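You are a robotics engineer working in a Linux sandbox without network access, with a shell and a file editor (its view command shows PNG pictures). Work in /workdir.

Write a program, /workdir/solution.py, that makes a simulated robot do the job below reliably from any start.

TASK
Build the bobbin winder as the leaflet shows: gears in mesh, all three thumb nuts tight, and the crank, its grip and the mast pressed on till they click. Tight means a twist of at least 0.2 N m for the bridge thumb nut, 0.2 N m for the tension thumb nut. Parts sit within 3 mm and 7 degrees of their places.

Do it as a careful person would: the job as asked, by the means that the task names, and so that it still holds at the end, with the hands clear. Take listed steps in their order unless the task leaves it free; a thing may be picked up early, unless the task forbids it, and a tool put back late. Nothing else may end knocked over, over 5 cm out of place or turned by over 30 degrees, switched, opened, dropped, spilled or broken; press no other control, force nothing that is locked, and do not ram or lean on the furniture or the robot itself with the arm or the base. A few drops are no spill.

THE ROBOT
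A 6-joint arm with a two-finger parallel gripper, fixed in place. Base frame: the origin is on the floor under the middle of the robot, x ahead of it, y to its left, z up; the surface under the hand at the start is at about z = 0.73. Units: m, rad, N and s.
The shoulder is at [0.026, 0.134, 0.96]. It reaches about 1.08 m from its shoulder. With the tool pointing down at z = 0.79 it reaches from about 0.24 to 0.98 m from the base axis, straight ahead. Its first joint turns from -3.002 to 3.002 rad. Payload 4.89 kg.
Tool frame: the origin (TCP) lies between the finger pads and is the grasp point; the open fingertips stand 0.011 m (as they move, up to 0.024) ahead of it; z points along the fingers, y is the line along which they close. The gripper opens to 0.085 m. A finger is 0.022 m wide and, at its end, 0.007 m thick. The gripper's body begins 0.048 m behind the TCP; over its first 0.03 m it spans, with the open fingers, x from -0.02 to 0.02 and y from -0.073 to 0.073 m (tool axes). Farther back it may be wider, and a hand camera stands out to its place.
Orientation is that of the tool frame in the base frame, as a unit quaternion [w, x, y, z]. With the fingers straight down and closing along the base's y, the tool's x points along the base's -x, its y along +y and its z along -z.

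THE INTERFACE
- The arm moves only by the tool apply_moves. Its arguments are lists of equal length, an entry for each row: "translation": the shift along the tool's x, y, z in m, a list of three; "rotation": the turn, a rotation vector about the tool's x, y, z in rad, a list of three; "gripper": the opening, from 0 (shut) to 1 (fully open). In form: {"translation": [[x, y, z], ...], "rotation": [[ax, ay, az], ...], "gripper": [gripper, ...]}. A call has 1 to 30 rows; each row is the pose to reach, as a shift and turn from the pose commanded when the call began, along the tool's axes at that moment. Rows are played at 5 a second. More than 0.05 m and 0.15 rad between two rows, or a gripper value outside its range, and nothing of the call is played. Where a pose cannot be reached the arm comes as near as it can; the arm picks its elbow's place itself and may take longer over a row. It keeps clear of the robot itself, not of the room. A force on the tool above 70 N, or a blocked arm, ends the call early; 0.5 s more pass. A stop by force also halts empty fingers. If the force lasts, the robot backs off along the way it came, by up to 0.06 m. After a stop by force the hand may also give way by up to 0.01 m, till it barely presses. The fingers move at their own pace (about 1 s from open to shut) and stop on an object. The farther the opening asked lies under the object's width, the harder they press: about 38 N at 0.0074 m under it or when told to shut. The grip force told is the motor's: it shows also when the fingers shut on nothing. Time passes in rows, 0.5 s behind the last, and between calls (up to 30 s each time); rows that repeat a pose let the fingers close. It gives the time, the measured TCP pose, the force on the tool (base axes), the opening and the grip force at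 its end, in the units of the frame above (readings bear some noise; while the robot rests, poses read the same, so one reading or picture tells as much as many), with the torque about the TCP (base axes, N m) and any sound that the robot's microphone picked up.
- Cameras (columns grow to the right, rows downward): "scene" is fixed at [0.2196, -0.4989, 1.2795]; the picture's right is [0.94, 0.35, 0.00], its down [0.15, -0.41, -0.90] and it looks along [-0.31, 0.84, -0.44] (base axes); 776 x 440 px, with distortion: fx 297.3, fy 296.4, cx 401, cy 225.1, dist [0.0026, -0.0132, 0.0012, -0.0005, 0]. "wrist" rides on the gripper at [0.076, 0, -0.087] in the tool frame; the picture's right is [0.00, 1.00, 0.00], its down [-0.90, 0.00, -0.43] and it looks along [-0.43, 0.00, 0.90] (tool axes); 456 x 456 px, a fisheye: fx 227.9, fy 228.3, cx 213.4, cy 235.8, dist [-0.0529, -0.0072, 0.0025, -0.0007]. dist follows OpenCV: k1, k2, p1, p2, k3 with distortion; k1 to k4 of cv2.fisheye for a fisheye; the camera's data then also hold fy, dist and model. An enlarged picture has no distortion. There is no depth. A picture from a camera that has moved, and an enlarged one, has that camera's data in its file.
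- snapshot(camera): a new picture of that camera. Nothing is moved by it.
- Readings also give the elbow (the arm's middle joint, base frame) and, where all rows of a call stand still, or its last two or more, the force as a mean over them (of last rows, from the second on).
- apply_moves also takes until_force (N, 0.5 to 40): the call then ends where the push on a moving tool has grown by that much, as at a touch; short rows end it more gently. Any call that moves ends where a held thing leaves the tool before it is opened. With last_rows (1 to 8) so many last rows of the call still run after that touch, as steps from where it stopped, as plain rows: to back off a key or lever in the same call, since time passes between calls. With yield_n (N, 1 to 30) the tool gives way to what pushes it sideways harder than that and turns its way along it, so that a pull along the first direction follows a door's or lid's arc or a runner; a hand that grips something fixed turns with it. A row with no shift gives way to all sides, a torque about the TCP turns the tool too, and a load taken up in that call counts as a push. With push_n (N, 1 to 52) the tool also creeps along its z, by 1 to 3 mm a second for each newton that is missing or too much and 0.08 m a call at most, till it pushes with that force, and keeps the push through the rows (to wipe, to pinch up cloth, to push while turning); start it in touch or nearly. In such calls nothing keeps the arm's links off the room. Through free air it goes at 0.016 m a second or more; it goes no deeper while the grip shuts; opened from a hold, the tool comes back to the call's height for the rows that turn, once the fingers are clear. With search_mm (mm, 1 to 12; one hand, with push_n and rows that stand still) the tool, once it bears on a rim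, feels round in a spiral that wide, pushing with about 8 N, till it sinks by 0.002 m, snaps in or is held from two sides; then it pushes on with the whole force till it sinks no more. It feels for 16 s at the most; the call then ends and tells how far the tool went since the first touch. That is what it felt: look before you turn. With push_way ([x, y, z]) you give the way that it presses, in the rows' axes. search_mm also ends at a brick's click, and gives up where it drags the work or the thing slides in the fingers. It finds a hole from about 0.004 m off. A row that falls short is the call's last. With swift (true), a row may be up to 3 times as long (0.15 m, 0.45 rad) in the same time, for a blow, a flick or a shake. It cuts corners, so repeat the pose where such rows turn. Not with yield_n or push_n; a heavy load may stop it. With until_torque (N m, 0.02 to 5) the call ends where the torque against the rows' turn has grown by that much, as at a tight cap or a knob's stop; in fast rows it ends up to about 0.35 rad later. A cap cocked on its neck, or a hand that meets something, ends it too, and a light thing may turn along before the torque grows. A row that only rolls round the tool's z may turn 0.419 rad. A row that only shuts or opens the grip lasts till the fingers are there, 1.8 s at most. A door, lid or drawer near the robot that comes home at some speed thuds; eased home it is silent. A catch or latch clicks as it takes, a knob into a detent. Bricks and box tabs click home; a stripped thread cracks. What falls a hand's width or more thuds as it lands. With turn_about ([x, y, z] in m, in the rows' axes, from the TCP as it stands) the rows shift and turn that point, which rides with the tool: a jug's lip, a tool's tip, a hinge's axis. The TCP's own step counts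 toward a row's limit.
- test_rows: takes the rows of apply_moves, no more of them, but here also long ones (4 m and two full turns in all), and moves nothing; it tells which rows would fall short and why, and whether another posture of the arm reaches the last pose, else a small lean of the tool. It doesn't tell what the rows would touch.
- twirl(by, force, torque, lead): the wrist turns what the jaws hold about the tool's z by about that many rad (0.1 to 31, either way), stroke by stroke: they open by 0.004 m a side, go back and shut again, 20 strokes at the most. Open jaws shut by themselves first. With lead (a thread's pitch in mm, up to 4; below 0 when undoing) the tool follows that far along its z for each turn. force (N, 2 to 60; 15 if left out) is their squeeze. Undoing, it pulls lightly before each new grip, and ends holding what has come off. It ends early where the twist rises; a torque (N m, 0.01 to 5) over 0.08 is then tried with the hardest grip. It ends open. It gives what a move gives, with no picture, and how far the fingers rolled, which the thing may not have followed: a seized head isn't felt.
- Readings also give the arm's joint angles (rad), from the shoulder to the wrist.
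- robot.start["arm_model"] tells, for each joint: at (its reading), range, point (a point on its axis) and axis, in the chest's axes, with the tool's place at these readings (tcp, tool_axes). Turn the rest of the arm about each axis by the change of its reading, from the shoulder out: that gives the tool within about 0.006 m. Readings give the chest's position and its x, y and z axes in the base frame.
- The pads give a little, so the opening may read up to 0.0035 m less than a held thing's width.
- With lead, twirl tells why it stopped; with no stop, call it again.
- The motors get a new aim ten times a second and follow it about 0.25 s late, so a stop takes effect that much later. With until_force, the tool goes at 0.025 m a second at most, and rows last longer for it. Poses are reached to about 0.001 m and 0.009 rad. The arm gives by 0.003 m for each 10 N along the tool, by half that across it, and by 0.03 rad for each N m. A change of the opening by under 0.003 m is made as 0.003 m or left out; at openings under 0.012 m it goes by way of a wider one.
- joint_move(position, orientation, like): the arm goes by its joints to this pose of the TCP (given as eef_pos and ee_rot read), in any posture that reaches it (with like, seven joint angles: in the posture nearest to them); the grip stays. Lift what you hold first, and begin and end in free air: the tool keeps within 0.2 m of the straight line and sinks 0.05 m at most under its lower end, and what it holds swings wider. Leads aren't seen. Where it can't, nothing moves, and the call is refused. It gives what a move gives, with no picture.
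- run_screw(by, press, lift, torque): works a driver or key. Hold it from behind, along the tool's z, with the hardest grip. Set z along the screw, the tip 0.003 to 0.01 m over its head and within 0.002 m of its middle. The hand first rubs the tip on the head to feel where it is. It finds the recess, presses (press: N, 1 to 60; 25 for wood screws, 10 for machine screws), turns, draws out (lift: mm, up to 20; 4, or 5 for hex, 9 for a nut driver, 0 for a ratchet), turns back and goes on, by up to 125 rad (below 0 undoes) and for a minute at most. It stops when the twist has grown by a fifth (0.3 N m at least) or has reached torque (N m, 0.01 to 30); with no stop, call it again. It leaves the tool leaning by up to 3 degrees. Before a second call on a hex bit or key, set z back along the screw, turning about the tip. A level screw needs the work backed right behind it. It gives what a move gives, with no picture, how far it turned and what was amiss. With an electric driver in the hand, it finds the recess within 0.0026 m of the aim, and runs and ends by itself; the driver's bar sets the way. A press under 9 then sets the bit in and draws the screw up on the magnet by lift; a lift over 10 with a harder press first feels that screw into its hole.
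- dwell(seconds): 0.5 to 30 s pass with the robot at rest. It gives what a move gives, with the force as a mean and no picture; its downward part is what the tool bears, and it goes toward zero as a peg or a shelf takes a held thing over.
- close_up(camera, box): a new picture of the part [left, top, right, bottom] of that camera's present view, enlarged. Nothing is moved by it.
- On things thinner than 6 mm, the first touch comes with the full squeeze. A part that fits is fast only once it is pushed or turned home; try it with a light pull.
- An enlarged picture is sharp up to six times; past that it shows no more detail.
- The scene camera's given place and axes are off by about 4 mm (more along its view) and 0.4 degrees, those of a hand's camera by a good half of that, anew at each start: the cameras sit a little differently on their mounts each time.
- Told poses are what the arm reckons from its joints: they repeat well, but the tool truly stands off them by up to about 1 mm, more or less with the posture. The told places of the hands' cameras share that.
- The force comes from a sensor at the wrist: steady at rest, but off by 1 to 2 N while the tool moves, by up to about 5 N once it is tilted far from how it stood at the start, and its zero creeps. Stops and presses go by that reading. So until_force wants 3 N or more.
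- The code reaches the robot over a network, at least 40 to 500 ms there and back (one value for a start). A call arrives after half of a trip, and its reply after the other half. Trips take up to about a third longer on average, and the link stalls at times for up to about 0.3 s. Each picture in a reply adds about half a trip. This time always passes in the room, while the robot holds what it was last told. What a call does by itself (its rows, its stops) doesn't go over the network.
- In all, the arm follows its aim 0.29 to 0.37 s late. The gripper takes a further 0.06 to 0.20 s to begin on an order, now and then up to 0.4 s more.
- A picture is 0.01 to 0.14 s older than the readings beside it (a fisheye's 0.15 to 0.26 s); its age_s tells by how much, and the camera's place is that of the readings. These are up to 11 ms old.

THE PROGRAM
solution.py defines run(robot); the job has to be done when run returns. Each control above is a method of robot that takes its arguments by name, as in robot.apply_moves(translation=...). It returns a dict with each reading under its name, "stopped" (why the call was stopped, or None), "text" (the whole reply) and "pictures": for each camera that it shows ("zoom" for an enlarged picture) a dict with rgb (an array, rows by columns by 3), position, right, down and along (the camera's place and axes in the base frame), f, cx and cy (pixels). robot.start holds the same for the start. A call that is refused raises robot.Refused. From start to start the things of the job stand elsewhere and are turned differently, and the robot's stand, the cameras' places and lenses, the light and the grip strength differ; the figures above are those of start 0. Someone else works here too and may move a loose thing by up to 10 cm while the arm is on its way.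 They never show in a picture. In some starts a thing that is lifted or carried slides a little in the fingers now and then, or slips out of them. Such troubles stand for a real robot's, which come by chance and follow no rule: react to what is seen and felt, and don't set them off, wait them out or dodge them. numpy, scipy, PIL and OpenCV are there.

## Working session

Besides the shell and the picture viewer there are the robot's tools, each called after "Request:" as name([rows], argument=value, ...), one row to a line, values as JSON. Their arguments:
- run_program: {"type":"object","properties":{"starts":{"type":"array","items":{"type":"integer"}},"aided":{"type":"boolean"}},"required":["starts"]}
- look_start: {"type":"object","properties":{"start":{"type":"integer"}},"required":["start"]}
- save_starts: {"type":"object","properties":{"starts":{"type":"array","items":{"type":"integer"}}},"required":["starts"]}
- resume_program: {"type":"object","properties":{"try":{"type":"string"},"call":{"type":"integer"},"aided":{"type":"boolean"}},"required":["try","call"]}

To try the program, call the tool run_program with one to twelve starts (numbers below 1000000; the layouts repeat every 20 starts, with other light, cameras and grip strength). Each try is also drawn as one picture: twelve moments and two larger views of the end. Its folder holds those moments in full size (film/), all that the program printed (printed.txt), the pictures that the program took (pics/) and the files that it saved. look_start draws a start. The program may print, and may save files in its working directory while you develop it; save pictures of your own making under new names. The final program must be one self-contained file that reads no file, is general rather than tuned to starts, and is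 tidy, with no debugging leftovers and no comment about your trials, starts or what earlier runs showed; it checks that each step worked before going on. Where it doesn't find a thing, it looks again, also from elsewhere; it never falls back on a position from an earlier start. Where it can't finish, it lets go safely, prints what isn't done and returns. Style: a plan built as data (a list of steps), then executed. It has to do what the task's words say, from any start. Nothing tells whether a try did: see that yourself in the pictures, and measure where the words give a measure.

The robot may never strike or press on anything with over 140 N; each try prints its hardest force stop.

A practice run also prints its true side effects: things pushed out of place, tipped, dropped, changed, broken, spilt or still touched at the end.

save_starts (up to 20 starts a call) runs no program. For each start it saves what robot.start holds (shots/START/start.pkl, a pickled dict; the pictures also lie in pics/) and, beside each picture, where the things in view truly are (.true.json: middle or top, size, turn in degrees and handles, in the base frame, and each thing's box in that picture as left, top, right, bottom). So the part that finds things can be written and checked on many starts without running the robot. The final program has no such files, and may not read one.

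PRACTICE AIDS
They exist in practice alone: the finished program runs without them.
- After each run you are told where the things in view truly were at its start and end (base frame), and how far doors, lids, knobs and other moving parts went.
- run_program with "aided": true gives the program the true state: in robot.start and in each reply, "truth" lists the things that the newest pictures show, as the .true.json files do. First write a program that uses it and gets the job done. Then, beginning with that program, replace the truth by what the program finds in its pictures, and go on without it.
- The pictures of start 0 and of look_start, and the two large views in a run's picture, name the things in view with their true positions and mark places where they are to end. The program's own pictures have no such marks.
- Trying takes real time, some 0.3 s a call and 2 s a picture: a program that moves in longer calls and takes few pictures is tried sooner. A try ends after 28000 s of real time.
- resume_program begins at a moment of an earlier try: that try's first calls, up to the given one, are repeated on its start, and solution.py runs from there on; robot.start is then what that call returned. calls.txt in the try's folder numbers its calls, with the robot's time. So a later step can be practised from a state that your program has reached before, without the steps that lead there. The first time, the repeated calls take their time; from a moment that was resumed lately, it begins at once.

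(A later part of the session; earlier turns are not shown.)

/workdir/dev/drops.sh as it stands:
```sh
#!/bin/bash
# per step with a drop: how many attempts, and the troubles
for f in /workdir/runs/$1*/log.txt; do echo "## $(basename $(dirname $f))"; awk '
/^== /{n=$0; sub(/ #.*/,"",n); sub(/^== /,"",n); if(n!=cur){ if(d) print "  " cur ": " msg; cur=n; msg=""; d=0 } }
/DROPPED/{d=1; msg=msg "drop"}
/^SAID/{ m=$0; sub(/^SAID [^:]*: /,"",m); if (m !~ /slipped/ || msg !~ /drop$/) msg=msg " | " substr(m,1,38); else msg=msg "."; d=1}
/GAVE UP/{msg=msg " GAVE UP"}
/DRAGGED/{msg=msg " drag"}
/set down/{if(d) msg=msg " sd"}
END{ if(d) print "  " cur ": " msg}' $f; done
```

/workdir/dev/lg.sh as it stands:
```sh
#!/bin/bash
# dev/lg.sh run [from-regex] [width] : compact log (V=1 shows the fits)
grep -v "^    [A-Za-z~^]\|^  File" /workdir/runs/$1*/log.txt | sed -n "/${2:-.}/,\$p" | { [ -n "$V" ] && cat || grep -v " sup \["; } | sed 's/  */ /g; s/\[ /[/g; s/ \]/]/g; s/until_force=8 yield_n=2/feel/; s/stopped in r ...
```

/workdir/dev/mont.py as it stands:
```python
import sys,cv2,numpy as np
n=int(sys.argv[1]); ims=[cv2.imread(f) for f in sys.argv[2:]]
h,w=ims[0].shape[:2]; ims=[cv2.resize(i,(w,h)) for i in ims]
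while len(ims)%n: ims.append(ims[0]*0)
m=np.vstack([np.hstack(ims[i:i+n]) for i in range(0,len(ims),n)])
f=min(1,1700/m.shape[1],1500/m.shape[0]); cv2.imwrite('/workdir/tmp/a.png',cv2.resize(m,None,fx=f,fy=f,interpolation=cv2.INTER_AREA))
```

```bash
cd /workdir && dev/drops.sh 025; cat dev/fitlib.py | head -100; cat dev/debug.py | head -110
```

```text
## 025_start0
  spindle gear: drop. | the fingers met something on their way | the fingers did not close on the spind | the fingers did not close on the spind GAVE UP
  large gear: drop.
  middle gear: drop. sd
  right spacer: drop.
  bridge:  | the fingers met something on their way | the fingers met something on their way | the fingers met something on their way | the fingers met something on their way GAVE UP
  crank:  | the arm was stopped on its way (stoppe sd | the fingers met something on their way | the fingers met something on their way | the fingers met something on their way GAVE UP | spindle gear, bridge, crank
## 025_start1
  left thumb nut: drop.
  upper disc: drop.
  tension thumb nut:  drag | the part slipped out of the fingers
  cone holder: drop.
  thread mast: drop. | SAID The bobbin winder is built.
## 025_start2
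  large gear: drop.
  right spacer: drop. | the fingers did not close on the space drag | the fingers met something on their way | the fingers met something on their way GAVE UP
  bridge: drop. drag
  left thumb nut: drop. sd
  right thumb nut: drop.
  crank grip:  | the part slipped out of the fingers sd
  lower disc: drop.
  upper disc:  | the fingers did not close on the tensi
  spring: drop. sd sd sd sd sd sd sd sd | the spring cannot be taken up sd sd sd sd sd sd sd sd | the spring cannot be taken up sd sd sd sd sd sd sd sd | the spring cannot be taken up GAVE UP
  tension thumb nut: drop.
  cone holder: drop.
  thread cone: drop.
  thread mast:  | right spacer, spring
## 025_start3
  right spacer: drop.
  right thumb nut: drop. sd | the black thumb nut cannot be taken up | the right thumb nut is not down in its | the right thumb nut is not down in its GAVE UP
  crank: drop.
  felt: drop. | the fingers did not close on the felt | the fingers did not close on the felt
  tension thumb nut:  | the part slipped out of the fingers
  cone holder: drop. | the part slipped out of the fingers
  thread cone: drop. sd
  thread mast:  | right thumb nut
## 025_start4
  spindle gear: drop.
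  middle gear: drop.
  bridge: drop. drag
  left thumb nut: drop. sd
  right thumb nut:  | the right thumb nut is not down in its | the right thumb nut is not down in its | the right thumb nut is not down in its
  upper disc: drop.
  cone holder: drop. sd
  thread mast:  | SAID The bobbin winder is built.
## 025_start5
  large gear: drop.
  middle gear: drop.
  left spacer: drop.
  right spacer: drop.
  right thumb nut: drop | the right thumb nut is not down in its
  felt: drop. sd | the fingers did not close on the felt | the fingers did not close on the felt
  spring: drop. | the spring cannot be taken up | the spring cannot be taken up | the spring cannot be taken up GAVE UP
  tension thumb nut: drop.
  cone holder: drop. sd
  bobbin:  | the bobbin is not down in its place | the fingers did not close on the bobbi | the fingers met something on their way drag | the bobbin cannot be taken up GAVE UP
  thread mast:  | spring, bobbin
"""offline access to fits.pkl"""
import runpy, pickle, glob, numpy as np, cv2, sys, subprocess
src = ''.join(open(f'/workdir/dev/{n}.py').read() for n in 'vision parts find bench arm build'.split())
exec(compile(src, 'sol', 'exec'), globals())
np.set_printoptions(precision=2, suppress=True, linewidth=200)
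def mkview(im, lens, p, R):
    v = View.__new__(View); v.image = im.astype(np.float32); v.lens = lens; v.pose = Pose(p, R); v.size = np.array(im.shape[1::-1]); return v
def mkshape(n):
    if isinstance(n, str):
        g = globals()[n]; return getattr(g, 'shape', g)
    return Shape(blocks=n)
def fits(run):
    out = []
    with open(glob.glob(f'/workdir/runs/{run}*/fits.pkl')[0], 'rb') as f:
        while True:
            try: d = pickle.load(f)
            except EOFError: return out
            d['views'] = [mkview(*v) for v in d['views']]
            d['name'] = d['shape']; d['shape'] = mkshape(d['shape'])
            d['screens'] = [(mkshape(n), Pose(p, R)) for n, p, R in d['screens']]
            d['start'], d['out'] = Pose(*d['start']), Pose(*d['out'])
            out.append(d)
def draw(view, bodies, screens=(), k=2):
    im = cv2.resize(view.image.clip(0, 255).astype('u1'), None, fx=k, fy=k, interpolation=cv2.INTER_CUBIC)
    for shape, pose in bodies:
        for q in Trace(view, shape, pose, screens).pixels:
            cv2.circle(im, (int((q[0] + .5) * k), int((q[1] + .5) * k)), 1, (255, 0, 255), -1)
    return im[..., ::-1]
def mont(ims, n, path='/workdir/tmp/a.png', width=1700):
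    h, w = ims[0].shape[:2]; ims = [cv2.resize(i, (w, h)) for i in ims]
    while len(ims) % n: ims.append(ims[0] * 0)
    m = np.vstack([np.hstack(ims[i:i + n]) for i in range(0, len(ims), n)])
    f = min(1, width / m.shape[1], 1500 / m.shape[0]); cv2.imwrite(path, cv2.resize(m, None, fx=f, fy=f, interpolation=cv2.INTER_AREA))
def tune(make, params, cases, slack=(2,2,0.01,0.01,0.01,50), span=1.2, rounds=2, only=None):
    """cases: [pose, views, screens]; coordinate search on sharp support"""
    slack = np.array(slack) * MM
    def score(params, keep=False):
        shape = make(**params); tot = []
        for c in cases:
            p = refine(shape, c[0], c[1], slack, c[2], reaches=(1.0, 0.5) if keep else (0.5,))
            if keep: c[0] = p
            tot.append(support(shape, p, c[1], c[2], within=0.15 * MM))
        return tot
    print('start', np.array(score(params, True)))
    for r in range(rounds):
        for k in only or params:
            ds = np.linspace(-span, span, 7) / (1 + 2 * r)
            ss = [np.mean(score({**params, k: params[k] + d})) for d in ds]
            params[k] = round(params[k] + ds[int(np.argmax(ss))], 2)
        print(params, np.array(score(params, True)))
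    return params
import io, json
def state(run, n):
    u = pickle.Unpickler(open(glob.glob(f'/workdir/runs/{run}*/state_{n}.pkl')[0], 'rb'))
    u.persistent_load = lambda n: None if n == 'robot' else PLAN[n[1]] if isinstance(n, tuple) else globals()[n]
    b = u.load()
    for s, _ in b.bench.bodies(): s.__dict__.setdefault('rounding', 0)
    return b
def load(f):
    pic = json.load(open(f[:-3] + 'json')); pic['rgb'] = cv2.imread(f)[..., ::-1]; return pic
def pic(run, n): return load(glob.glob(f'/workdir/runs/{run}*/pics/{n:03d}_*.png')[0])
def bodyname(b, i):
    s, p = b.bench.bodies()[i]
    for n, v in globals().items():
        if n.isupper() and (v is s or getattr(v, 'shape', None) is s): return n
    return f'body{i}'
def replies(run):
    out = {}
    with open(glob.glob(f'/workdir/runs/{run}*/replies.pkl')[0], 'rb') as f:
        while True:
            try: n, name, k, r = pickle.load(f); out[n] = (name, k, r)
            except EOFError: return out
def rpose(r):
    w, x, y, z = r['ee_rot']; return Pose(r['eef_pos'], Rotation.from_quat([x, y, z, w]).as_matrix())
def overview(run):
    f = [f for f in sorted(glob.glob(f'/workdir/runs/{run}*/pics/*wrist.png')) if '000_' not in f][0]; p = load(f); yaw = np.pi/4
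    mk = lambda bal: TopView([View(p, told_pose(p), bal)], heading(yaw) * 0.636 + TRAY_Z * EZ, 0.7, 0.0025, yaw - np.pi / 2)
    return mk(white_balance(mk(np.ones(3))))
def scans(run, b):
    R = replies(run); out = []; n = 1
    while n + 8 in R:
        if all(R[n+i][0] == 'close_up' for i in range(9)):
            vs = [View(p, told_pose(p) @ b.arm.mount_error, b.arm.balance) for p in (pic(run, n+i) for i in range(9))]
            c = vs[4].pose; L = vs[4].lens; ray = c.R @ np.r_[(vs[4].size/2 - (L['cx'], L['cy'])) / L['f'], 1]; centre = c.p + ray * (PLATE_Z - c.p[2]) / ray[2]
            out.append((n, TopView(vs, centre, 0.24, 0.08/150, bearing(-(c @ CAMERA_MOUNT.inverse()).R[:, 0])))); n += 8
        n += 1
    return out
import functools
@functools.lru_cache(None)
def _zooms(run):
    R = replies(run); return dict(zip([n for n in R if R[n][0] == 'close_up'], sorted(glob.glob(f'/workdir/runs/{run}*/pics/*_zoom.png'), key=lambda f: int(f.split('/')[-1].split('_')[0]))))
def pic(run, n): return load(_zooms(run)[n])


# ============================================================================= development aids (not in the final program)
import os, sys, traceback, time, pickle
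np.set_printoptions(precision=2, suppress=True, linewidth=200)
_S = dict(n=0, tag='survey', truth=[], b=None)
def log(*a):
    _S['f'].write(' '.join(str(x) for x in a) + '\n'); _S['f'].flush()
_print = print
def print(*a): log('SAID', *a); _S['said'] = _S.get('said', 0) + 1; _S['said'] < 5 and _print(*a)
def _p(pose): return f'{pose.p/MM} yaw {np.degrees(pose.yaw):.1f} tilt {np.degrees(pose.tilt):.1f}'
def _overlay(name, view, bodies, screens=()):
    im = cv2.resize(view.image.clip(0, 255).astype('u1'), None, fx=1, fy=1)
    for shape, pose in bodies:
        for q in Trace(view, shape, pose, screens).pixels: im[int(q[1] + .5), int(q[0] + .5)] = (255, 0, 255)
    _S['n'] += 1
    fn = f"o{_S['n']:03d}_{_S['tag'].replace(' ', '_')}_{name}.png"
    cv2.imwrite(fn, im[..., ::-1]); return fn[:4]
def _name(shape):
    for n, v in globals().items():
        if n.isupper() and (v is shape or getattr(v, 'shape', None) is shape): return n
    return shape.blocks / MM
_refine = refine
def refine(shape, pose, views, slack, screens=(), *a, **k):
    out = _refine(shape, pose, views, slack, screens, *a, **k)
    who = sys._getframe(1).f_code.co_name
    if who not in ('sightings', 'calibrate', 'find_base'):
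        fns = [_overlay(who, v, [(shape, out)], screens) for v in views]
        ax = k.get('axes', np.eye(3))
        with open('fits.pkl', 'ab') as f:
            pickle.dump(dict(who=who, tag=_S['tag'], fn=fns[0], shape=_name(shape), start=(pose.p, pose.R), out=(out.p, out.R), axes=ax, slack=slack,
                             views=[(v.image.clip(0, 255).round().astype('u1'), v.lens, v.pose.p, v.pose.R) for v in views],
                             screens=[(_name(sh), w.p, w.R) for sh, w in screens]), f)
        log(f'  {who} {fns[0]} d', (out.p - pose.p) @ ax / MM, 'rot', np.degrees(turn_vector(out.R @ pose.R.T) @ ax),
            'sup', [round(support(shape, out, [v], screens), 2) for v in views], f'z {out.p[2]/MM:.1f}')
    return out
def _wrap(cls, name, after=None, before=None):
    f = getattr(cls, name)
    def g(self, *a, **k):
        if before: before(self, *a, **k)
        r = f(self, *a, **k)
        if after: after(self, r, *a, **k)
        return r
    setattr(cls, name, g)
import io, base64
def _globals(): return {id(v): n for n, v in globals().items() if isinstance(v, (type, Kind, Shape)) and not n.startswith('_') and getattr(v, '__module__', None) == Pose.__module__}
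def _freeze(o):
    names = _globals(); f = io.BytesIO(); p = pickle.Pickler(f)
    p.persistent_id = lambda v: 'robot' if isinstance(v, _Spy) else ('step', PLAN.index(v)) if isinstance(v, Step) and v in PLAN else names.get(id(v))
    p.dump(o); return f.getvalue()
def _thaw(data, robot):
    u = pickle.Unpickler(io.BytesIO(data))
    u.persistent_load = lambda n: robot if n == 'robot' else PLAN[n[1]] if isinstance(n, tuple) else globals()[n]
    return u.load()
def _bare(r): return {k: ({c: {a: b for a, b in p.items() if a != 'rgb'} for c, p in v.items()} if k == 'pictures' else v) for k, v in r.items()}
def _snap(self, step):
    self.__dict__.pop('survey', None)
    self.arm.reply = _bare(self.arm.reply)
    open(f'state_{self.arm.robot.n}.pkl', 'wb').write(_freeze(self))
def _tag(self, step, *a): _snap(self, step); _S['tag'] = step.name; log(f'== {step.name} #{self.arm.robot.n} t={self.arm.reply["clock"]} real {time.time()-_S["t0"]:.0f}')
_wrap(Builder, 'mount', before=_tag)
_wrap(Builder, 'calibrate', lambda s, r: log('mount', s.arm.mount_error.p / MM, turn_vector(s.arm.mount_error.R) * 1e3, 'base', _p(s.bench.base)))
_wrap(Builder, 'find_base', lambda s, r: log('rough base', _p(s.bench.base)))
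_wrap(Builder, 'insert', lambda s, r, step, a: log(f'  left {r/MM:.2f} side', ((s.arm.pose @ s.held.pose).p - s.seat(step).p)[:2] / MM))
_wrap(Builder, 'height', lambda s, r, step: log(f'  height {r/MM:.2f} yaw {np.degrees(s.bench.mounted[step.name].pose.yaw):.1f}'))
_wrap(Builder, 'measure', lambda s, r, part, *a: log(f'  measured {r} {_p(part.pose)} sc {part.score:.2f}'))
_wrap(Builder, 'sight_host', lambda s, r, step: log(f'  host {_p(s.bench.mounted[step.host].pose)}'))
_wrap(Builder, 'sight_held', lambda s, r, **k: log(f'  held', s.held.pose.p / MM, f'tilt {180-np.degrees(s.held.pose.tilt):.1f} yaw {np.degrees(s.held.pose.yaw):.1f} sc {s.held.score:.2f}'))
_wrap(Builder, 'choose_grasp', lambda s, g, part, step: log(f'  NO GRASP {_p(part.pose)}') if g is None else log(f'  grasp {_p(part.pose)} sc {part.score:.2f} cost {g.cost:.2f} gap {g.gap/MM:.0f} pitch {180-np.degrees(g.hold.tilt):.0f} roll {wrist_roll(part.pose @ g.hold.inverse()):.2f}', g.hold.p / MM))
_wrap(Builder, 'locate', lambda s, r, part: r or log(f'  NOT LOCATED {_p(part.pose)}'))
_wrap(Builder, 'drag', lambda s, r, part: log(f'  DRAGGED {_p(part.pose)}'))
_wrap(Builder, 'set_down', before=lambda s, *a: log('  set down'))
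def _stock(b, r, tops, wanted):
    for t in tops: _overlay('stock', t, [p.body for p in b.loose])
    log(f'stock [{len(b.loose)}/{len(wanted)}]', '; '.join(f'{p.kind.name} {p.score:.2f}' + (f'^{np.degrees(p.pose.tilt):.0f}' if p.pose.tilt > 0.1 else '') for p in b.loose if p.score < 0.45 or p.pose.tilt > 0.1))
_wrap(Bench, 'take_stock', _stock)
class _Spy:
    def __init__(s, robot): s.r = robot; s.start = robot.start; s.Refused = robot.Refused; s.n = 0
    def __getattr__(s, name):
        def call(**k):
            r = getattr(s.r, name)(**k); s.n += 1
            with open('replies.pkl', 'ab') as f: pickle.dump((s.n, name, k, _bare(r)), f)
            if name not in ('close_up', 'snapshot'):
                extra = [l for l in r['text'].split('\n') if l.split(':')[0] not in ('clock', 'eef_pos', 'ee_rot', 'ft_force', 'ft_torque', 'finger_gap', 'grasp_force', 'joint angles', 'elbow', 'chest position', 'chest axes', 'mean force') and l.strip() and 'joints allow' not in l and not l.startswith('stopped in row')]
                opts = {a: b for a, b in k.items() if a not in ('translation', 'rotation', 'gripper')}
                still = 'translation' in k and np.abs(k['translation']).max() < 1e-4
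                if extra or (opts and opts != {'until_force': 6}) or r['stopped'] or still or np.abs(r['ft_force']).max() > 4:
                    log(f'    #{s.n}', name.replace('apply_moves', ''), ' '.join(f'{a}={b}' for a, b in opts.items()), f"t {r['clock']} z {r['eef_pos'][2]/MM:.1f} gap {r['finger_gap']/MM:.1f} gf {r['grasp_force']} F", np.array(r['ft_force']), 'Tz', r['ft_torque'][2], 'STOP:' if r['stopped'] else '', (r['stopped'] or '').replace('the force on the tool changed by as much as was asked', 'touch').split('; the commanded')[0], '|'.join(extra))
            return r
        return call
_run = run
def run(robot):
    _S['f'] = open('log.txt', 'w'); _S['t0'] = time.time()
    try:
        spy = _Spy(robot)
        if '_RESUME' in globals():
            b = _thaw(base64.b64decode(_RESUME[1]), spy); spy.n = _RESUME[0]; b.arm.__dict__.setdefault('sounds', []); b.arm.__dict__.setdefault('holds', 0.0)
            if '_experiment' in globals(): _experiment(b)
            else: b.survey = lambda: None; w = b.wanted; b.survey = lambda: setattr(b, 'wanted', w); b.execute([s for s in PLAN if s.name not in b.bench.mounted][:globals().get('_COUNT', 99)])
        else:
            _run(spy)
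    except Exception:
        log(traceback.format_exc()); print(traceback.format_exc()[-120:])
    log('end', f'real {time.time()-_S["t0"]:.0f}')
```

```bash
cd /workdir && dev/lg.sh 025_start0 "== spindle gear" 190 | head -60
```

```text
== spindle gear #43 t=47.9 real 73
 grasp [663.57 101.5 737.] yaw 14.9 tilt 0.1 sc 0.75 cost 0.09 gap 24 pitch 0 roll 0.84 [0. 0. 35.46]
 measured True [663.48 101.71 737.] yaw 14.9 tilt 0.0 sc 0.77
 #49 t 75.9 z 772.4 gap 14.0 gf 37.6 F [0.4 -0.4 0.5] Tz 0.02 
 held [-0.06 -0.09 35.53] tilt 0.2 yaw -150.1 sc 0.64
 DROPPED at [498.8 255.2 803.2]
 #53 t 82.0 z 803.2 gap 1.6 gf 0.0 F [0.6 -0.4 0.3] Tz 0.01 
SAID spindle gear: the part slipped out of the fingers
== spindle gear #54 t=83.6 real 106
stock [19/19] crank grip 0.30^88; spindle gear 0.18^91
stock [19/19] crank grip 0.30^88; spindle gear 0.25^101
stock [19/19] crank grip 0.30^88; spindle gear 0.25^101
stock [19/19] crank grip 0.30^88; spindle gear 0.25^101
stock [19/19] crank grip 0.30^88; spindle gear 0.25^101
stock [19/19] crank grip 0.44^96; spindle gear 0.25^101
stock [19/19] crank grip 0.44^96; spindle gear 0.25^101
stock [19/19] crank grip 0.44^96; spindle gear 0.25^101
stock [19/19] crank grip 0.44^96; spindle gear 0.25^101; spring 0.31^90
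 grasp [555.53 204.05 753.82] yaw -43.7 tilt 112.6 sc 0.25 cost 8.04 gap 24 pitch 90 roll -1.17 [-14.5 0. 23.96]
 measured True [555.7 203.78 756.31] yaw -37.0 tilt 111.2 sc 0.23
 grasp [555.7 203.78 756.31] yaw -37.0 tilt 111.2 sc 0.23 cost 7.09 gap 24 pitch 90 roll -1.15 [-14.5 0. 20.96]
 measured True [556.26 203.79 764.35] yaw -46.5 tilt 113.5 sc 0.26
 grasp [556.26 203.79 764.35] yaw -46.5 tilt 113.5 sc 0.26 cost 6.13 gap 24 pitch 90 roll -1.14 [-14.5 0. 20.96]
 measured True [555.83 203.74 760.25] yaw -51.9 tilt 113.8 sc 0.24
 grasp [555.76 203.73 753.85] yaw -43.8 tilt 113.8 sc 0.24 cost 8.07 gap 24 pitch 90 roll -1.16 [-14.5 -0. 23.96]
 measured True [556.15 203.68 764.3] yaw -45.5 tilt 115.6 sc 0.26
 grasp [556.15 203.68 764.3] yaw -45.5 tilt 115.6 sc 0.26 cost 6.19 gap 24 pitch 90 roll -1.15 [-14.5 -0. 20.96]
 measured False [556.25 203.75 768.47] yaw -37.8 tilt 117.5 sc 0.15
stock [19/19] crank grip 0.44^96; spring 0.31^90; spindle gear 0.20^110
stock [19/19] crank grip 0.44^96; spring 0.31^90; spindle gear 0.25^102
stock [19/19] crank grip 0.44^96; spring 0.31^90; spindle gear 0.25^102
stock [19/19] crank grip 0.44^96; spring 0.31^90; spindle gear 0.25^102
stock [19/19] spring 0.31^90; spindle gear 0.25^102; crank grip 0.23^89
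stock [19/19] spring 0.31^90; spindle gear 0.25^102; crank grip 0.23^89
stock [19/19] spring 0.31^90; spindle gear 0.25^102; crank grip 0.23^89
stock [19/19] spindle gear 0.25^102; crank grip 0.23^89
stock [19/19] spindle gear 0.25^102; spring 0.30^90; crank grip 0.23^89
 grasp [555.73 203.95 753.85] yaw -43.7 tilt 112.5 sc 0.25 cost 8.06 gap 24 pitch 90 roll -1.17 [-14.5 0. 23.96]
 measured True [555.79 203.93 756.46] yaw -35.8 tilt 112.0 sc 0.23
 grasp [555.79 203.93 756.46] yaw -35.8 tilt 112.0 sc 0.23 cost 7.07 gap 24 pitch 90 roll -1.14 [-14.5 -0. 20.96]
 measured True [555.75 204. 756.31] yaw -32.6 tilt 112.2 sc 0.23
 #255 until_force=6 t 292.1 z 773.4 gap 23.9 gf 0.9 F [-2.3 -0.5 3.1] Tz 0.01 STOP: touch 
SAID spindle gear: the fingers met something on their way to the spindle gear
== spindle gear #256 t=293.7 real 416
 grasp [558.83 201.57 756.63] yaw -32.7 tilt 111.5 sc 0.23 cost 7.57 gap 24 pitch 90 roll 2.03 [14.5 0. 22.46]
 measured True [558.32 201.6 767.75] yaw -35.1 tilt 115.7 sc 0.24
 grasp [558.32 201.6 767.75] yaw -35.1 tilt 115.7 sc 0.24 cost 6.06 gap 24 pitch 90 roll 2.01 [14.5 -0. 20.96]
 measured True [557.4 202.38 772.11] yaw -36.0 tilt 118.6 sc 0.29
 grasp [557.4 202.38 772.11] yaw -36.0 tilt 118.6 sc 0.29 cost 6.04 gap 24 pitch 90 roll 1.99 [14.5 0. 20.96]
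 measured True [556.56 203.28 767.73] yaw -36.9 tilt 123.0 sc 0.23
 grasp [557.01 203.02 753.79] yaw -43.2 tilt 108.5 sc 0.23 cost 7.64 gap 24 pitch 90 roll 2.03 [14.5 0. 22.46]
 measured True [556.4 202.33 757.53] yaw -39.6 tilt 109.4 sc 0.23
 grasp [556.4 202.33 757.53] yaw -39.6 tilt 109.4 sc 0.23 cost 6.82 gap 24 pitch 90 roll 1.99 [14.5 0. 20.96]
 measured True [556.24 202.13 757.82] yaw -37.2 tilt 109.0 sc 0.22
 #272 t 324.8 z 774.4 gap 22.0 gf 36.1 F [-2.5 -0.9 5.7] Tz 0.02 
 #273 t 325.9 z 773.5 gap 23.2 gf 8.7 F [-1.7 -0.3 4.] Tz 0.0 
SAID spindle gear: the fingers did not close on the spindle gear
== spindle gear #274 t=327.6 real 455
 grasp [546.55 208.65 750.] yaw 141.1 tilt 89.0 sc 0.22 cost 5.03 gap 24 pitch 48 roll 2.01 [5.78 0. 30.67]
 measured True [546.98 208.35 756.65] yaw 154.6 tilt 89.2 sc 0.26
```

```bash
cd /workdir && dev/lg.sh 025_start4 "== right thumb nut" 190 | head -50; dev/lg.sh 025_start5 "== bobbin" 190 | head -50
```

```text
== right thumb nut #247 t=503.2 real 602
stock [11/12] crank grip 0.38^88
stock [11/12] crank grip 0.38^88
stock [12/12] crank grip 0.38^88; black thumb nut 0.31^98
 grasp [526.59 557.47 779.16] yaw 31.6 tilt 81.8 sc 0.31 cost 4.49 gap 36 pitch 60 roll 2.83 [-3.66 0. 24.47]
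 measured False [526.92 557.85 777.3] yaw 31.6 tilt 81.8 sc 0.23
 grasp [529.03 556.81 777.84] yaw 32.7 tilt 87.8 sc 0.23 cost 5.94 gap 36 pitch 90 roll -0.14 [10. -0. 19.47]
 measured False [528.57 556.41 791.25] yaw 32.7 tilt 87.8 sc 0.12
stock [11/12] crank grip 0.38^88
stock [11/12] crank grip 0.38^88
stock [12/12] crank grip 0.38^88; black thumb nut 0.31^98
 grasp [525.93 560.31 779.12] yaw 125.6 tilt 88.7 sc 0.31 cost 3.30 gap 36 pitch 60 roll -1.93 [-8.66 0. 24.47]
 measured False [526.18 560.51 777.9] yaw 125.5 tilt 88.7 sc 0.23
 NOT LOCATED [526.18 560.51 777.9] yaw 125.5 tilt 88.7
stock [11/12] crank grip 0.38^88
stock [11/12] crank grip 0.38^88
stock [11/12] crank grip 0.38^88
stock [12/12] crank grip 0.38^88
 grasp [670.24 239.31 737.] yaw 1.6 tilt 0.1 sc 0.56 cost 0.26 gap 36 pitch 0 roll -0.95 [0. 0. 29.47]
 measured False [670.22 239.21 736.16] yaw 1.6 tilt 1.3 sc 0.42
 grasp [670.15 239.21 736.16] yaw 1.6 tilt 1.3 sc 0.42 cost 0.35 gap 36 pitch 0 roll -0.95 [0. 0. 29.47]
 measured False [670.29 239.21 736.15] yaw 1.6 tilt 1.2 sc 0.42
stock [12/12] crank grip 0.38^88
 grasp [670.12 238.96 737.] yaw -6.7 tilt 0.0 sc 0.59 cost 0.25 gap 36 pitch 0 roll 0.62 [0. 0. 29.47]
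 measured False [670.13 238.98 737.] yaw -6.7 tilt 0.0 sc 0.40
 grasp [670.01 239.08 737.] yaw -6.7 tilt 0.0 sc 0.40 cost 0.25 gap 36 pitch 0 roll 0.62 [0. 0. 29.47]
 measured True [670.01 239.07 737.] yaw -6.7 tilt 0.0 sc 0.41
 #389 t 701.2 z 766.3 gap 25.6 gf 43.7 F [0.6 0.1 0.2] Tz -0.01 
 held [0.31 -0.17 29.04] tilt 0.2 yaw -128.1 sc 0.16
 held [0.3 -0.17 29.04] tilt 0.2 yaw -128.1 sc 0.14
 #395 feel t 714.9 z 795.3 gap 25.6 gf 43.4 F [-0.4 -1.2 5.9] Tz -0.01 
 left 0.26 side [-0.18 0.39]
 #396 t 716.9 z 795.3 gap 36.4 gf 0.0 F [0.5 0.1 -0.2] Tz -0.01 
rough base [422.11 494.67 746.] yaw 31.3 tilt 0.0
SAID right thumb nut: the right thumb nut is not down in its place
== right thumb nut #408 t=742.8 real 878
 grasp [529.7 559.84 765.02] yaw 16.2 tilt 0.2 sc 0.38 cost 0.34 gap 36 pitch 0 roll 2.19 [0. 0. 29.47]
 measured False [529.99 559.7 765.19] yaw 16.2 tilt 1.6 sc 0.39
 grasp [529.92 559.7 765.19] yaw 16.2 tilt 1.6 sc 0.39 cost 0.40 gap 36 pitch 0 roll 2.18 [0. 0. 29.47]
 measured True [530.07 559.67 765.27] yaw 16.3 tilt 2.2 sc 0.40
 #418 t 763.4 z 794.7 gap 25.9 gf 43.9 F [0.4 0.1 0.3] Tz -0.01 
 held [2.2 -0.18 29.39] tilt 0.4 yaw -28.1 sc 0.22
 held [2.27 0.49 29.29] tilt 0.4 yaw -28.1 sc 0.22
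 #424 feel t 772.9 z 811.8 gap 25.9 gf 43.4 F [0.3 -0.1 1.2] Tz -0.02 STOP: touch 
 #425 push_n=9 search_mm=4 t 780.6 z 794.5 gap 25.9 gf 43.8 F [0.3 -0.2 1.] Tz -0.02 STOP: it sank and bears again, or is held from two sides the tool went since the first touch: [0.003, -0.
 left -0.67 side [2.75 -1.3]
 #427 t 783.7 z 794.6 gap 35.6 gf 0.1 F [0.6 -0.2 -0.3] Tz -0.02 
rough base [422.23 494.35 746.] yaw 31.3 tilt 0.0
SAID right thumb nut: the right thumb nut is not down in its place
== right thumb nut #440 t=813.0 real 972
== bobbin #798 t=2039.7 real 2733
rough base [539.91 354.04 746.] yaw -128.2 tilt 0.0
 host [-13.95 -2.45 0.5] yaw 156.7 tilt 0.0
 grasp [327.49 585.02 737.] yaw -2.9 tilt 0.1 sc 0.92 cost 1.09 gap 30 pitch 0 roll 0.90 [0. 0. 26.77]
 measured True [327.49 585.09 737.] yaw -2.9 tilt 0.0 sc 1.00
 #811 t 2064.3 z 763.7 gap 20.3 gf 40.7 F [1. 1. -2.5] Tz 0.04 
 held [0.6 0.09 26.67] tilt 0.1 yaw -72.4 sc 0.86
 held [0.62 0.07 26.67] tilt 0.2 yaw -72.4 sc 0.76
 #817 feel t 2074.0 z 810.6 gap 20.3 gf 40.5 F [0.3 0.5 -0.9] Tz 0.04 STOP: touch 
 #818 push_n=9 search_mm=4 t 2079.9 z 794.7 gap 20.3 gf 40.5 F [0.4 1.3 -1.1] Tz 0.03 STOP: it sank and bears again, or is held from two sides the tool went since the first touch: [0.0007, -
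 left 0.03 side [0.91 -0.95]
 #820 t 2082.6 z 794.0 gap 31.1 gf 0.0 F [0.6 1.3 -1.8] Tz 0.03 
rough base [537.59 355.8 746.] yaw -129.4 tilt 0.0
SAID bobbin: the bobbin is not down in its place
== bobbin #832 t=2105.1 real 2832
 host [-13.34 -1.39 0.5] yaw 179.2 tilt 0.0
 grasp [522.94 342.82 776.45] yaw -111.1 tilt 84.9 sc 0.19 cost 5.30 gap 30 pitch 36 roll 1.78 [3.53 0. 27.12]
 measured False [523.4 343.65 775.24] yaw -111.2 tilt 84.9 sc 0.31
 grasp [520.5 341.12 775.27] yaw -121.2 tilt 87.9 sc 0.31 cost 8.63 gap 30 pitch 48 roll 1.82 [4.46 0. 27.78]
 measured False [519.84 341.06 775.27] yaw -121.5 tilt 88.0 sc 0.27
stock [2/2] bobbin 0.34^86
 grasp [540.19 349.35 775.74] yaw -31.9 tilt 87.5 sc 0.34 cost 5.71 gap 30 pitch 36 roll -0.56 [3.53 -0. 28.62]
 measured False [540.03 349.27 777.4] yaw -31.9 tilt 87.5 sc 0.29
 grasp [540.5 350.11 777.32] yaw -27.9 tilt 88.5 sc 0.29 cost 7.31 gap 30 pitch 90 roll -1.07 [11. 0. 19.27]
 measured False [540.9 350.64 777.95] yaw -27.9 tilt 88.5 sc 0.28
stock [2/2] bobbin 0.25^90
stock [2/2] bobbin 0.31^103
 grasp [478.85 270.08 775.3] yaw -79.2 tilt 88.9 sc 0.31 cost 11.59 gap 30 pitch 48 roll -0.76 [9.46 -0. 29.28]
 measured True [477.69 271.15 775.86] yaw -127.0 tilt 90.0 sc 0.61
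 #887 t 2200.7 z 790.5 gap 9.2 gf 0.0 F [-0.5 0.1 -2.9] Tz 0.06 
 #888 t 2202.6 z 790.6 gap 30.4 gf 0.1 F [0.8 0.4 -3.] Tz 0.0 
SAID bobbin: the fingers did not close on the bobbin
== bobbin #889 t=2204.2 real 2964
 host [-14.36 0.21 0.5] yaw -158.3 tilt 0.0
 grasp [472.82 267.09 775.87] yaw -68.0 tilt 88.2 sc 0.61 cost 12.20 gap 30 pitch 48 roll -0.77 [9.46 -0. 29.28]
 measured True [472.93 267.28 776.54] yaw -70.5 tilt 88.4 sc 0.60
 #897 until_force=6 t 2231.2 z 794.2 gap 30.8 gf 0.7 F [0.1 -0.3 -2.] Tz 0.09 STOP: touch 
SAID bobbin: the fingers met something on their way to the bobbin
== bobbin #898 t=2232.8 real 3006
 host [-14.32 0.18 0.5] yaw -135.8 tilt 0.0
 grasp [475.01 269.91 776.55] yaw -66.3 tilt 88.1 sc 0.60 cost 12.16 gap 30 pitch 48 roll 2.37 [-9.46 -0. 29.28]
 measured False [475.2 269.98 775.29] yaw -66.3 tilt 88.1 sc 0.54
 NO GRASP [477.58 273.36 775.3] yaw -60.0 tilt 87.5
 DRAGGED [477.58 273.36 775.3] yaw -60.0 tilt 87.5
stock [2/2] bobbin 0.55^89
 grasp [472.18 266.61 776.49] yaw -37.0 tilt 87.7 sc 0.55 cost 11.99 gap 30 pitch 48 roll 2.38 [-9.46 -0. 29.28]
 measured False [471.68 266.69 787.62] yaw -37.0 tilt 87.7 sc 0.27
 NO GRASP [467.42 261.53 788.99] yaw -37.3 tilt 87.3
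stock [2/2] bobbin 0.54^89
 grasp [472.34 266.76 775.86] yaw -36.6 tilt 87.9 sc 0.54 cost 12.43 gap 30 pitch 48 roll 2.38 [-9.46 0. 29.28]
```

```bash
cd /workdir && V=1 dev/lg.sh 025_start4 "== right thumb nut" 190 | grep -n " sup " | sed -n 18,60p
```

```text
42: measure o176 d [0.01 0.02 0.] rot [-0. -0. -0.] sup [0.49, 0.15] z 737.0
43: measure o178 d [0.14 -0.02 0.] rot [-0. -0. -0.] sup [0.49, 0.15] z 737.0
45: locate o180 d [-0.02 -0.16 -0.] rot [-0. -0. -0.] sup [0.51] z 737.0
47: measure o181 d [-0.51 -0.12 -0.06] rot [-0.32 1.67 -0.18] sup [0.4, 0.37] z 733.7
48: measure o183 d [-0. -0. -0.] rot [-0. -0. -0.] sup [0.51, 0.15] z 737.0
49: measure o185 d [0.44 0.09 -0.] rot [-0. -0. -0.] sup [0.51, 0.15] z 737.0
52: fit o187 d [-0.18 0.04 -0.] rot [-0. -0. 0.] sup [0.16] z 737.0
54: sight_base o188 d [0. 0. 0.] rot [0. 0. 0.] sup [0.0] z 746.0
55: fit o189 d [-0.01 -0. -0.] rot [-0. -0. -0.] sup [0.14] z 792.1
60: sight_mounted o190 d [-0.06 0.05 -0.84] rot [-0.18 -0.07 0.06] sup [0.35] z 762.8
61: sight_mounted o191 d [-0.05 0.02 -1.71] rot [-0.04 -0.11 0.] sup [0.17] z 766.7
62: sight_base o192 d [-0.14 0. -0.] rot [-0. 0. 0.] sup [0.86] z 746.0
63: sight_mounted o193 d [-0. 0.01 -1.16] rot [-0.02 -0.14 0.01] sup [0.4] z 762.4
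64: sight_mounted o194 d [0.01 0.02 0.1] rot [-0.02 -0. -0.] sup [0.19] z 773.7
66: sight_base o195 d [-0.28 0.05 -0.] rot [-0. -0. 0.] sup [0.94] z 746.0
67: sight_mounted o196 d [-0.03 -0.02 -0.73] rot [-0.08 -0.18 0.01] sup [0.38] z 762.9
68: sight_mounted o197 d [0. 0.01 0.04] rot [-0. 0.03 -0.] sup [0.17] z 774.0
71: locate o198 d [0.01 -0.13 0.] rot [0. 0. -0.01] sup [0.45] z 762.9
73: measure o199 d [0.29 -0.14 -0.37] rot [-0.92 -1.12 -0.98] sup [0.41, 0.37] z 762.5
74: measure o201 d [-0.01 0.05 0.] rot [-0. -0. -0.03] sup [0.45, 0.16] z 766.0
75: measure o203 d [-0.29 0.14 0.] rot [-0. -0. -0.02] sup [0.44, 0.16] z 766.0
77: locate o205 d [0.03 0.1 0.] rot [0. -0. 0.02] sup [0.49] z 765.2
79: measure o206 d [0.15 -0.02 -0.35] rot [-0.09 -0.65 -0.93] sup [0.41, 0.39] z 762.6
80: measure o208 d [-0.3 0.18 0.] rot [-0. -0. 0.] sup [0.46, 0.17] z 766.0
81: measure o210 d [-0.46 0.13 0.] rot [-0. -0. -0.] sup [0.46, 0.17] z 766.0
84: fit o212 d [0.3 -0.2 0.] rot [-0.01 0.02 3.47] sup [0.22] z 765.4
86: sight_base o213 d [0. 0. 0.] rot [0. 0. 0.] sup [0.0] z 746.0
87: fit o214 d [0.42 0.32 0.] rot [0.01 0.01 0.07] sup [0.22] z 792.0
93: sight_mounted o215 d [-0.08 -0.24 -1.05] rot [0.34 -0.18 0.05] sup [0.38] z 762.5
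94: sight_mounted o216 d [-0.03 -0.11 -1.7] rot [0.14 -0.03 0.] sup [0.18] z 766.7
95: sight_base o217 d [-0.64 -0.06 0.] rot [0. -0. 0.] sup [0.42] z 746.0
96: sight_mounted o218 d [0.05 -0.01 -0.14] rot [0.12 0.13 0.03] sup [0.3] z 763.5
97: sight_mounted o219 d [0.03 0.01 -0.15] rot [-0.02 0.02 0.] sup [0.16] z 774.5
99: sight_base o220 d [-0.03 0.16 -0.] rot [-0. 0. 0.] sup [0.94] z 746.0
100: sight_mounted o221 d [-0.02 -0.12 -4.12] rot [0.24 -0.11 -0.01] sup [0.42] z 761.9
101: sight_mounted o222 d [-0.01 -0.03 0.46] rot [-0.02 -0.07 -0.] sup [0.17] z 772.7
104: locate o223 d [0.44 -0.25 0.] rot [0. 0. 0.26] sup [0.35] z 761.9
106: measure o224 d [0.51 -0.12 -0.04] rot [-1. -1.69 -1.74] sup [0.4, 0.39] z 762.8
107: measure o226 d [0.02 0.03 0.] rot [-0. 0. 0.] sup [0.48, 0.16] z 766.0
108: measure o228 d [-0.46 0.11 0.] rot [-0. 0. 0.] sup [0.49, 0.16] z 766.0
111: fit o230 d [0.54 0.12 0.] rot [-0.01 -0. -0.02] sup [0.19] z 766.0
113: sight_base o231 d [0. 0. 0.] rot [0. 0. 0.] sup [0.0] z 746.0
114: fit o232 d [0.28 -0.03 0.] rot [-0. -0. -0.02] sup [0.15] z 791.0
```

```bash
cd /workdir && d=runs/025_start4; python3 dev/mont.py 4 $d/o180* $d/o182* $d/o184* $d/o187* $d/o189* $d/o190* $d/o193* $d/o196*
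```

```text
(no output)
```

View /workdir/tmp/a.png

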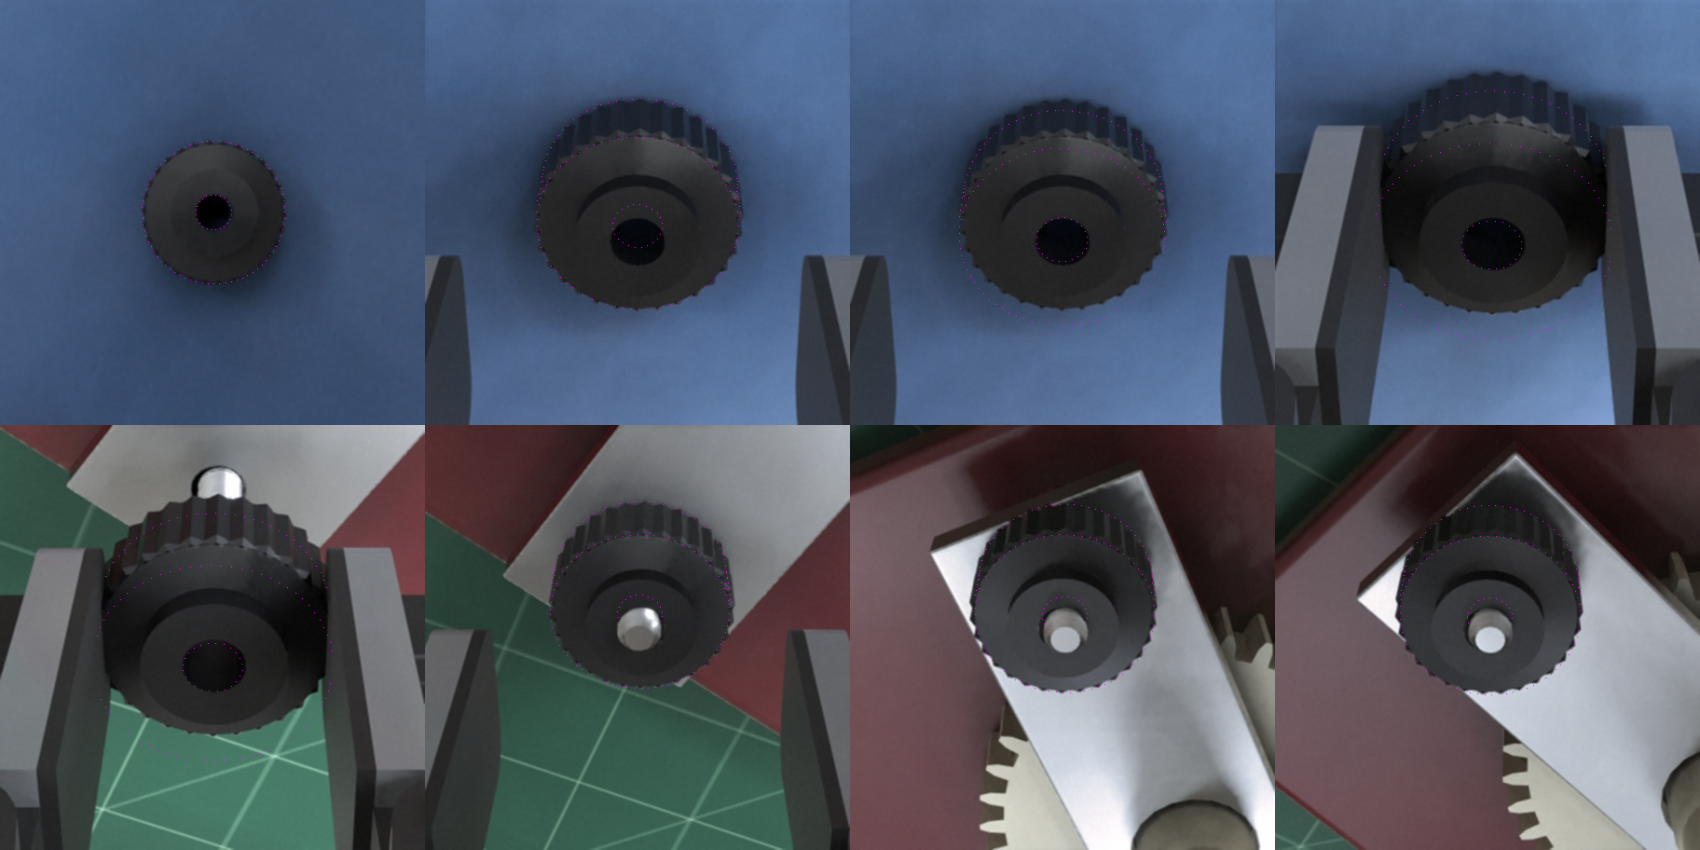

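```bash
cd /workdir && dev/lg.sh 025_start2 "== spring" 170 | head -36; echo; dev/lg.sh 025_start5 "== spring" 170 | head -30
```

```text
== spring #552 t=1123.7 real 1407
 grasp [291.46 630.46 737.] yaw -3.0 tilt 0.1 sc 0.79 cost 3.29 gap 24 pitch 12 roll -1.08 [1.87 -0. 27.77]
 measured True [291.35 630.42 736.99] yaw -3.0 tilt 0.0 sc 0.83
 #558 t 1146.0 z 764.5 gap 14.0 gf 44.9 F [-0.4 -0.9 -1.7] Tz 0.02 
 held [1.95 -0.06 28.11] tilt 12.1 yaw -178.5 sc 0.68
 set down
 #562 until_force=4 t 1155.9 z 764.7 gap 14.0 gf 44.8 F [-0.5 0.1 -1.] Tz -0.01 STOP: touch 
 #563 t 1157.6 z 764.6 gap 23.5 gf 0.0 F [-0.2 -0.2 -1.3] Tz 0.01 
 grasp [277.23 630.26 737.] yaw 15.1 tilt 0.0 sc 0.45 cost 1.27 gap 24 pitch 0 roll -0.78 [-5. 0. 27.97]
 measured True [277.19 630.35 737.] yaw 15.1 tilt 0.0 sc 0.86
 #570 t 1176.4 z 764.9 gap 14.0 gf 44.8 F [-0.8 -0.2 -1.1] Tz 0.0 
 held [-5.37 0.03 28.06] tilt 0.1 yaw 179.9 sc 0.69
 DROPPED at [359.9 445.7 804.5]
 #574 t 1184.5 z 804.4 gap 0.0 gf 36.4 F [-1. 0.2 -1.6] Tz -0.02 
SAID spring: the part slipped out of the fingers
== spring #575 t=1186.6 real 1473
stock [6/6] thread cone 0.44; spring 0.44^83
 grasp [349.27 513.83 737.35] yaw -175.6 tilt 84.4 sc 0.44 cost 4.72 gap 24 pitch 60 roll -1.73 [-2.79 0. 24.97]
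 measured True [349.11 513.27 735.66] yaw -153.1 tilt 87.8 sc 0.45
 grasp [349.11 513.27 735.66] yaw -153.1 tilt 87.8 sc 0.45 cost 5.51 gap 24 pitch 60 roll -1.79 [-2.79 -0. 26.47]
 measured True [349.19 513.25 735.67] yaw -145.3 tilt 88.6 sc 0.39
 #593 t 1221.5 z 757.3 gap 13.2 gf 44.8 F [0.4 -0.2 -1.6] Tz -0.02 
 held [-3.58 -0.5 26.73] tilt 60.2 yaw -9.3 sc 0.38
 set down
 #597 until_force=4 t 1232.6 z 757.2 gap 13.2 gf 45.3 F [-0.6 -0.8 -1.5] Tz 0.07 STOP: touch 
 #598 t 1234.7 z 757.2 gap 23.2 gf 0.0 F [-0.5 -1.1 -1.9] Tz 0.08 
 grasp [354.03 503.96 736.16] yaw -65.0 tilt 92.0 sc 0.45 cost 5.72 gap 24 pitch 60 roll -0.90 [-2.79 0. 27.97]
 measured True [353.36 504.17 736.89] yaw -91.6 tilt 89.6 sc 0.52
 grasp [353.36 504.17 736.89] yaw -91.6 tilt 89.6 sc 0.52 cost 5.20 gap 24 pitch 60 roll -0.87 [-2.79 0. 26.47]
 measured True [353.26 504.18 736.85] yaw -109.1 tilt 88.0 sc 0.49
 #607 t 1255.1 z 758.6 gap 13.2 gf 44.7 F [-0.5 -1.4 -1.9] Tz 0.09 
 held [-2.5 -0.04 26.09] tilt 60.3 yaw -9.4 sc 0.66
 set down
 #611 until_force=4 t 1264.8 z 758.7 gap 13.2 gf 44.7 F [-0.4 -1.7 -1.3] Tz 0.11 STOP: touch 
 #612 t 1266.7 z 758.8 gap 24.1 gf 0.1 F [-0.5 -1.4 -1.9] Tz 0.1 
 grasp [356.54 500.95 735.68] yaw -109.2 tilt 89.7 sc 0.45 cost 5.51 gap 24 pitch 60 roll -1.25 [-2.79 -0. 27.97]

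== spring #465 t=820.3 real 1073
 grasp [341.6 751.81 737.] yaw -9.9 tilt 0.2 sc 0.64 cost 1.69 gap 24 pitch 0 roll -1.83 [0. 0. 30.97]
 measured True [341.51 751.67 737.] yaw -9.9 tilt 0.0 sc 0.78
 #471 t 835.5 z 767.8 gap 13.1 gf 41.2 F [0.7 -0.6 -1.3] Tz 0.03 
 held [0.16 0.06 30.86] tilt 0.2 yaw 145.1 sc 0.65
 #474 t 840.7 z 903.7 gap 19.3 gf 0.0 F [0.2 0.2 -1.6] Tz 0.03 heard: thud
 DROPPED at [436.3 633.6 903.7]
 #475 t 842.3 z 903.9 gap 0.0 gf 30.0 F [-0.1 0.4 -1.5] Tz 0.04 
SAID spring: the part slipped out of the fingers
== spring #476 t=844.0 real 1099
stock [6/6] 
 grasp [399.39 681.31 737.] yaw 2.7 tilt 0.1 sc 0.70 cost 5.01 gap 24 pitch 12 roll -2.79 [6.87 -0. 27.77]
 measured False [399.41 681.3 737.] yaw 2.7 tilt 0.0 sc 0.95
 grasp [399.81 681.35 737.] yaw 2.7 tilt 0.0 sc 0.95 cost 4.85 gap 24 pitch 12 roll -2.79 [6.87 -0. 29.27]
 measured False [399.81 681.35 737.] yaw 2.7 tilt 0.0 sc 0.98
stock [6/6] 
 grasp [399.66 681.24 737.] yaw -0.9 tilt 0.1 sc 0.77 cost 4.99 gap 24 pitch 12 roll -2.79 [6.87 0. 29.27]
 measured False [399.67 681.25 737.] yaw -0.9 tilt 0.0 sc 0.95
 grasp [399.6 681.25 737.] yaw -0.9 tilt 0.0 sc 0.95 cost 4.81 gap 24 pitch 12 roll -2.79 [6.87 -0. 29.27]
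 measured False [399.6 681.25 737.] yaw -0.9 tilt 0.0 sc 0.97
stock [6/6] 
 grasp [399.77 681.24 737.] yaw -4.0 tilt 0.0 sc 0.78 cost 5.00 gap 24 pitch 12 roll -2.79 [6.87 0. 29.27]
 measured False [399.78 681.24 737.] yaw -4.0 tilt 0.0 sc 0.94
 grasp [399.6 681.25 737.] yaw -4.0 tilt 0.0 sc 0.94 cost 4.81 gap 24 pitch 12 roll -2.79 [6.87 0. 29.27]
 measured False [399.6 681.25 737.] yaw -4.0 tilt 0.0 sc 0.97
stock [6/6] 
 grasp [399.49 681.17 737.] yaw 3.7 tilt 0.0 sc 0.77 cost 4.96 gap 24 pitch 12 roll -2.79 [6.87 0. 27.77]
 measured False [399.5 681.18 737.] yaw 3.7 tilt 0.0 sc 0.95
 grasp [399.6 681.39 737.] yaw 3.7 tilt 0.0 sc 0.95 cost 4.83 gap 24 pitch 12 roll -2.79 [6.87 -0. 29.27]
 measured False [399.6 681.39 737.] yaw 3.7 tilt 0.0 sc 0.98
```

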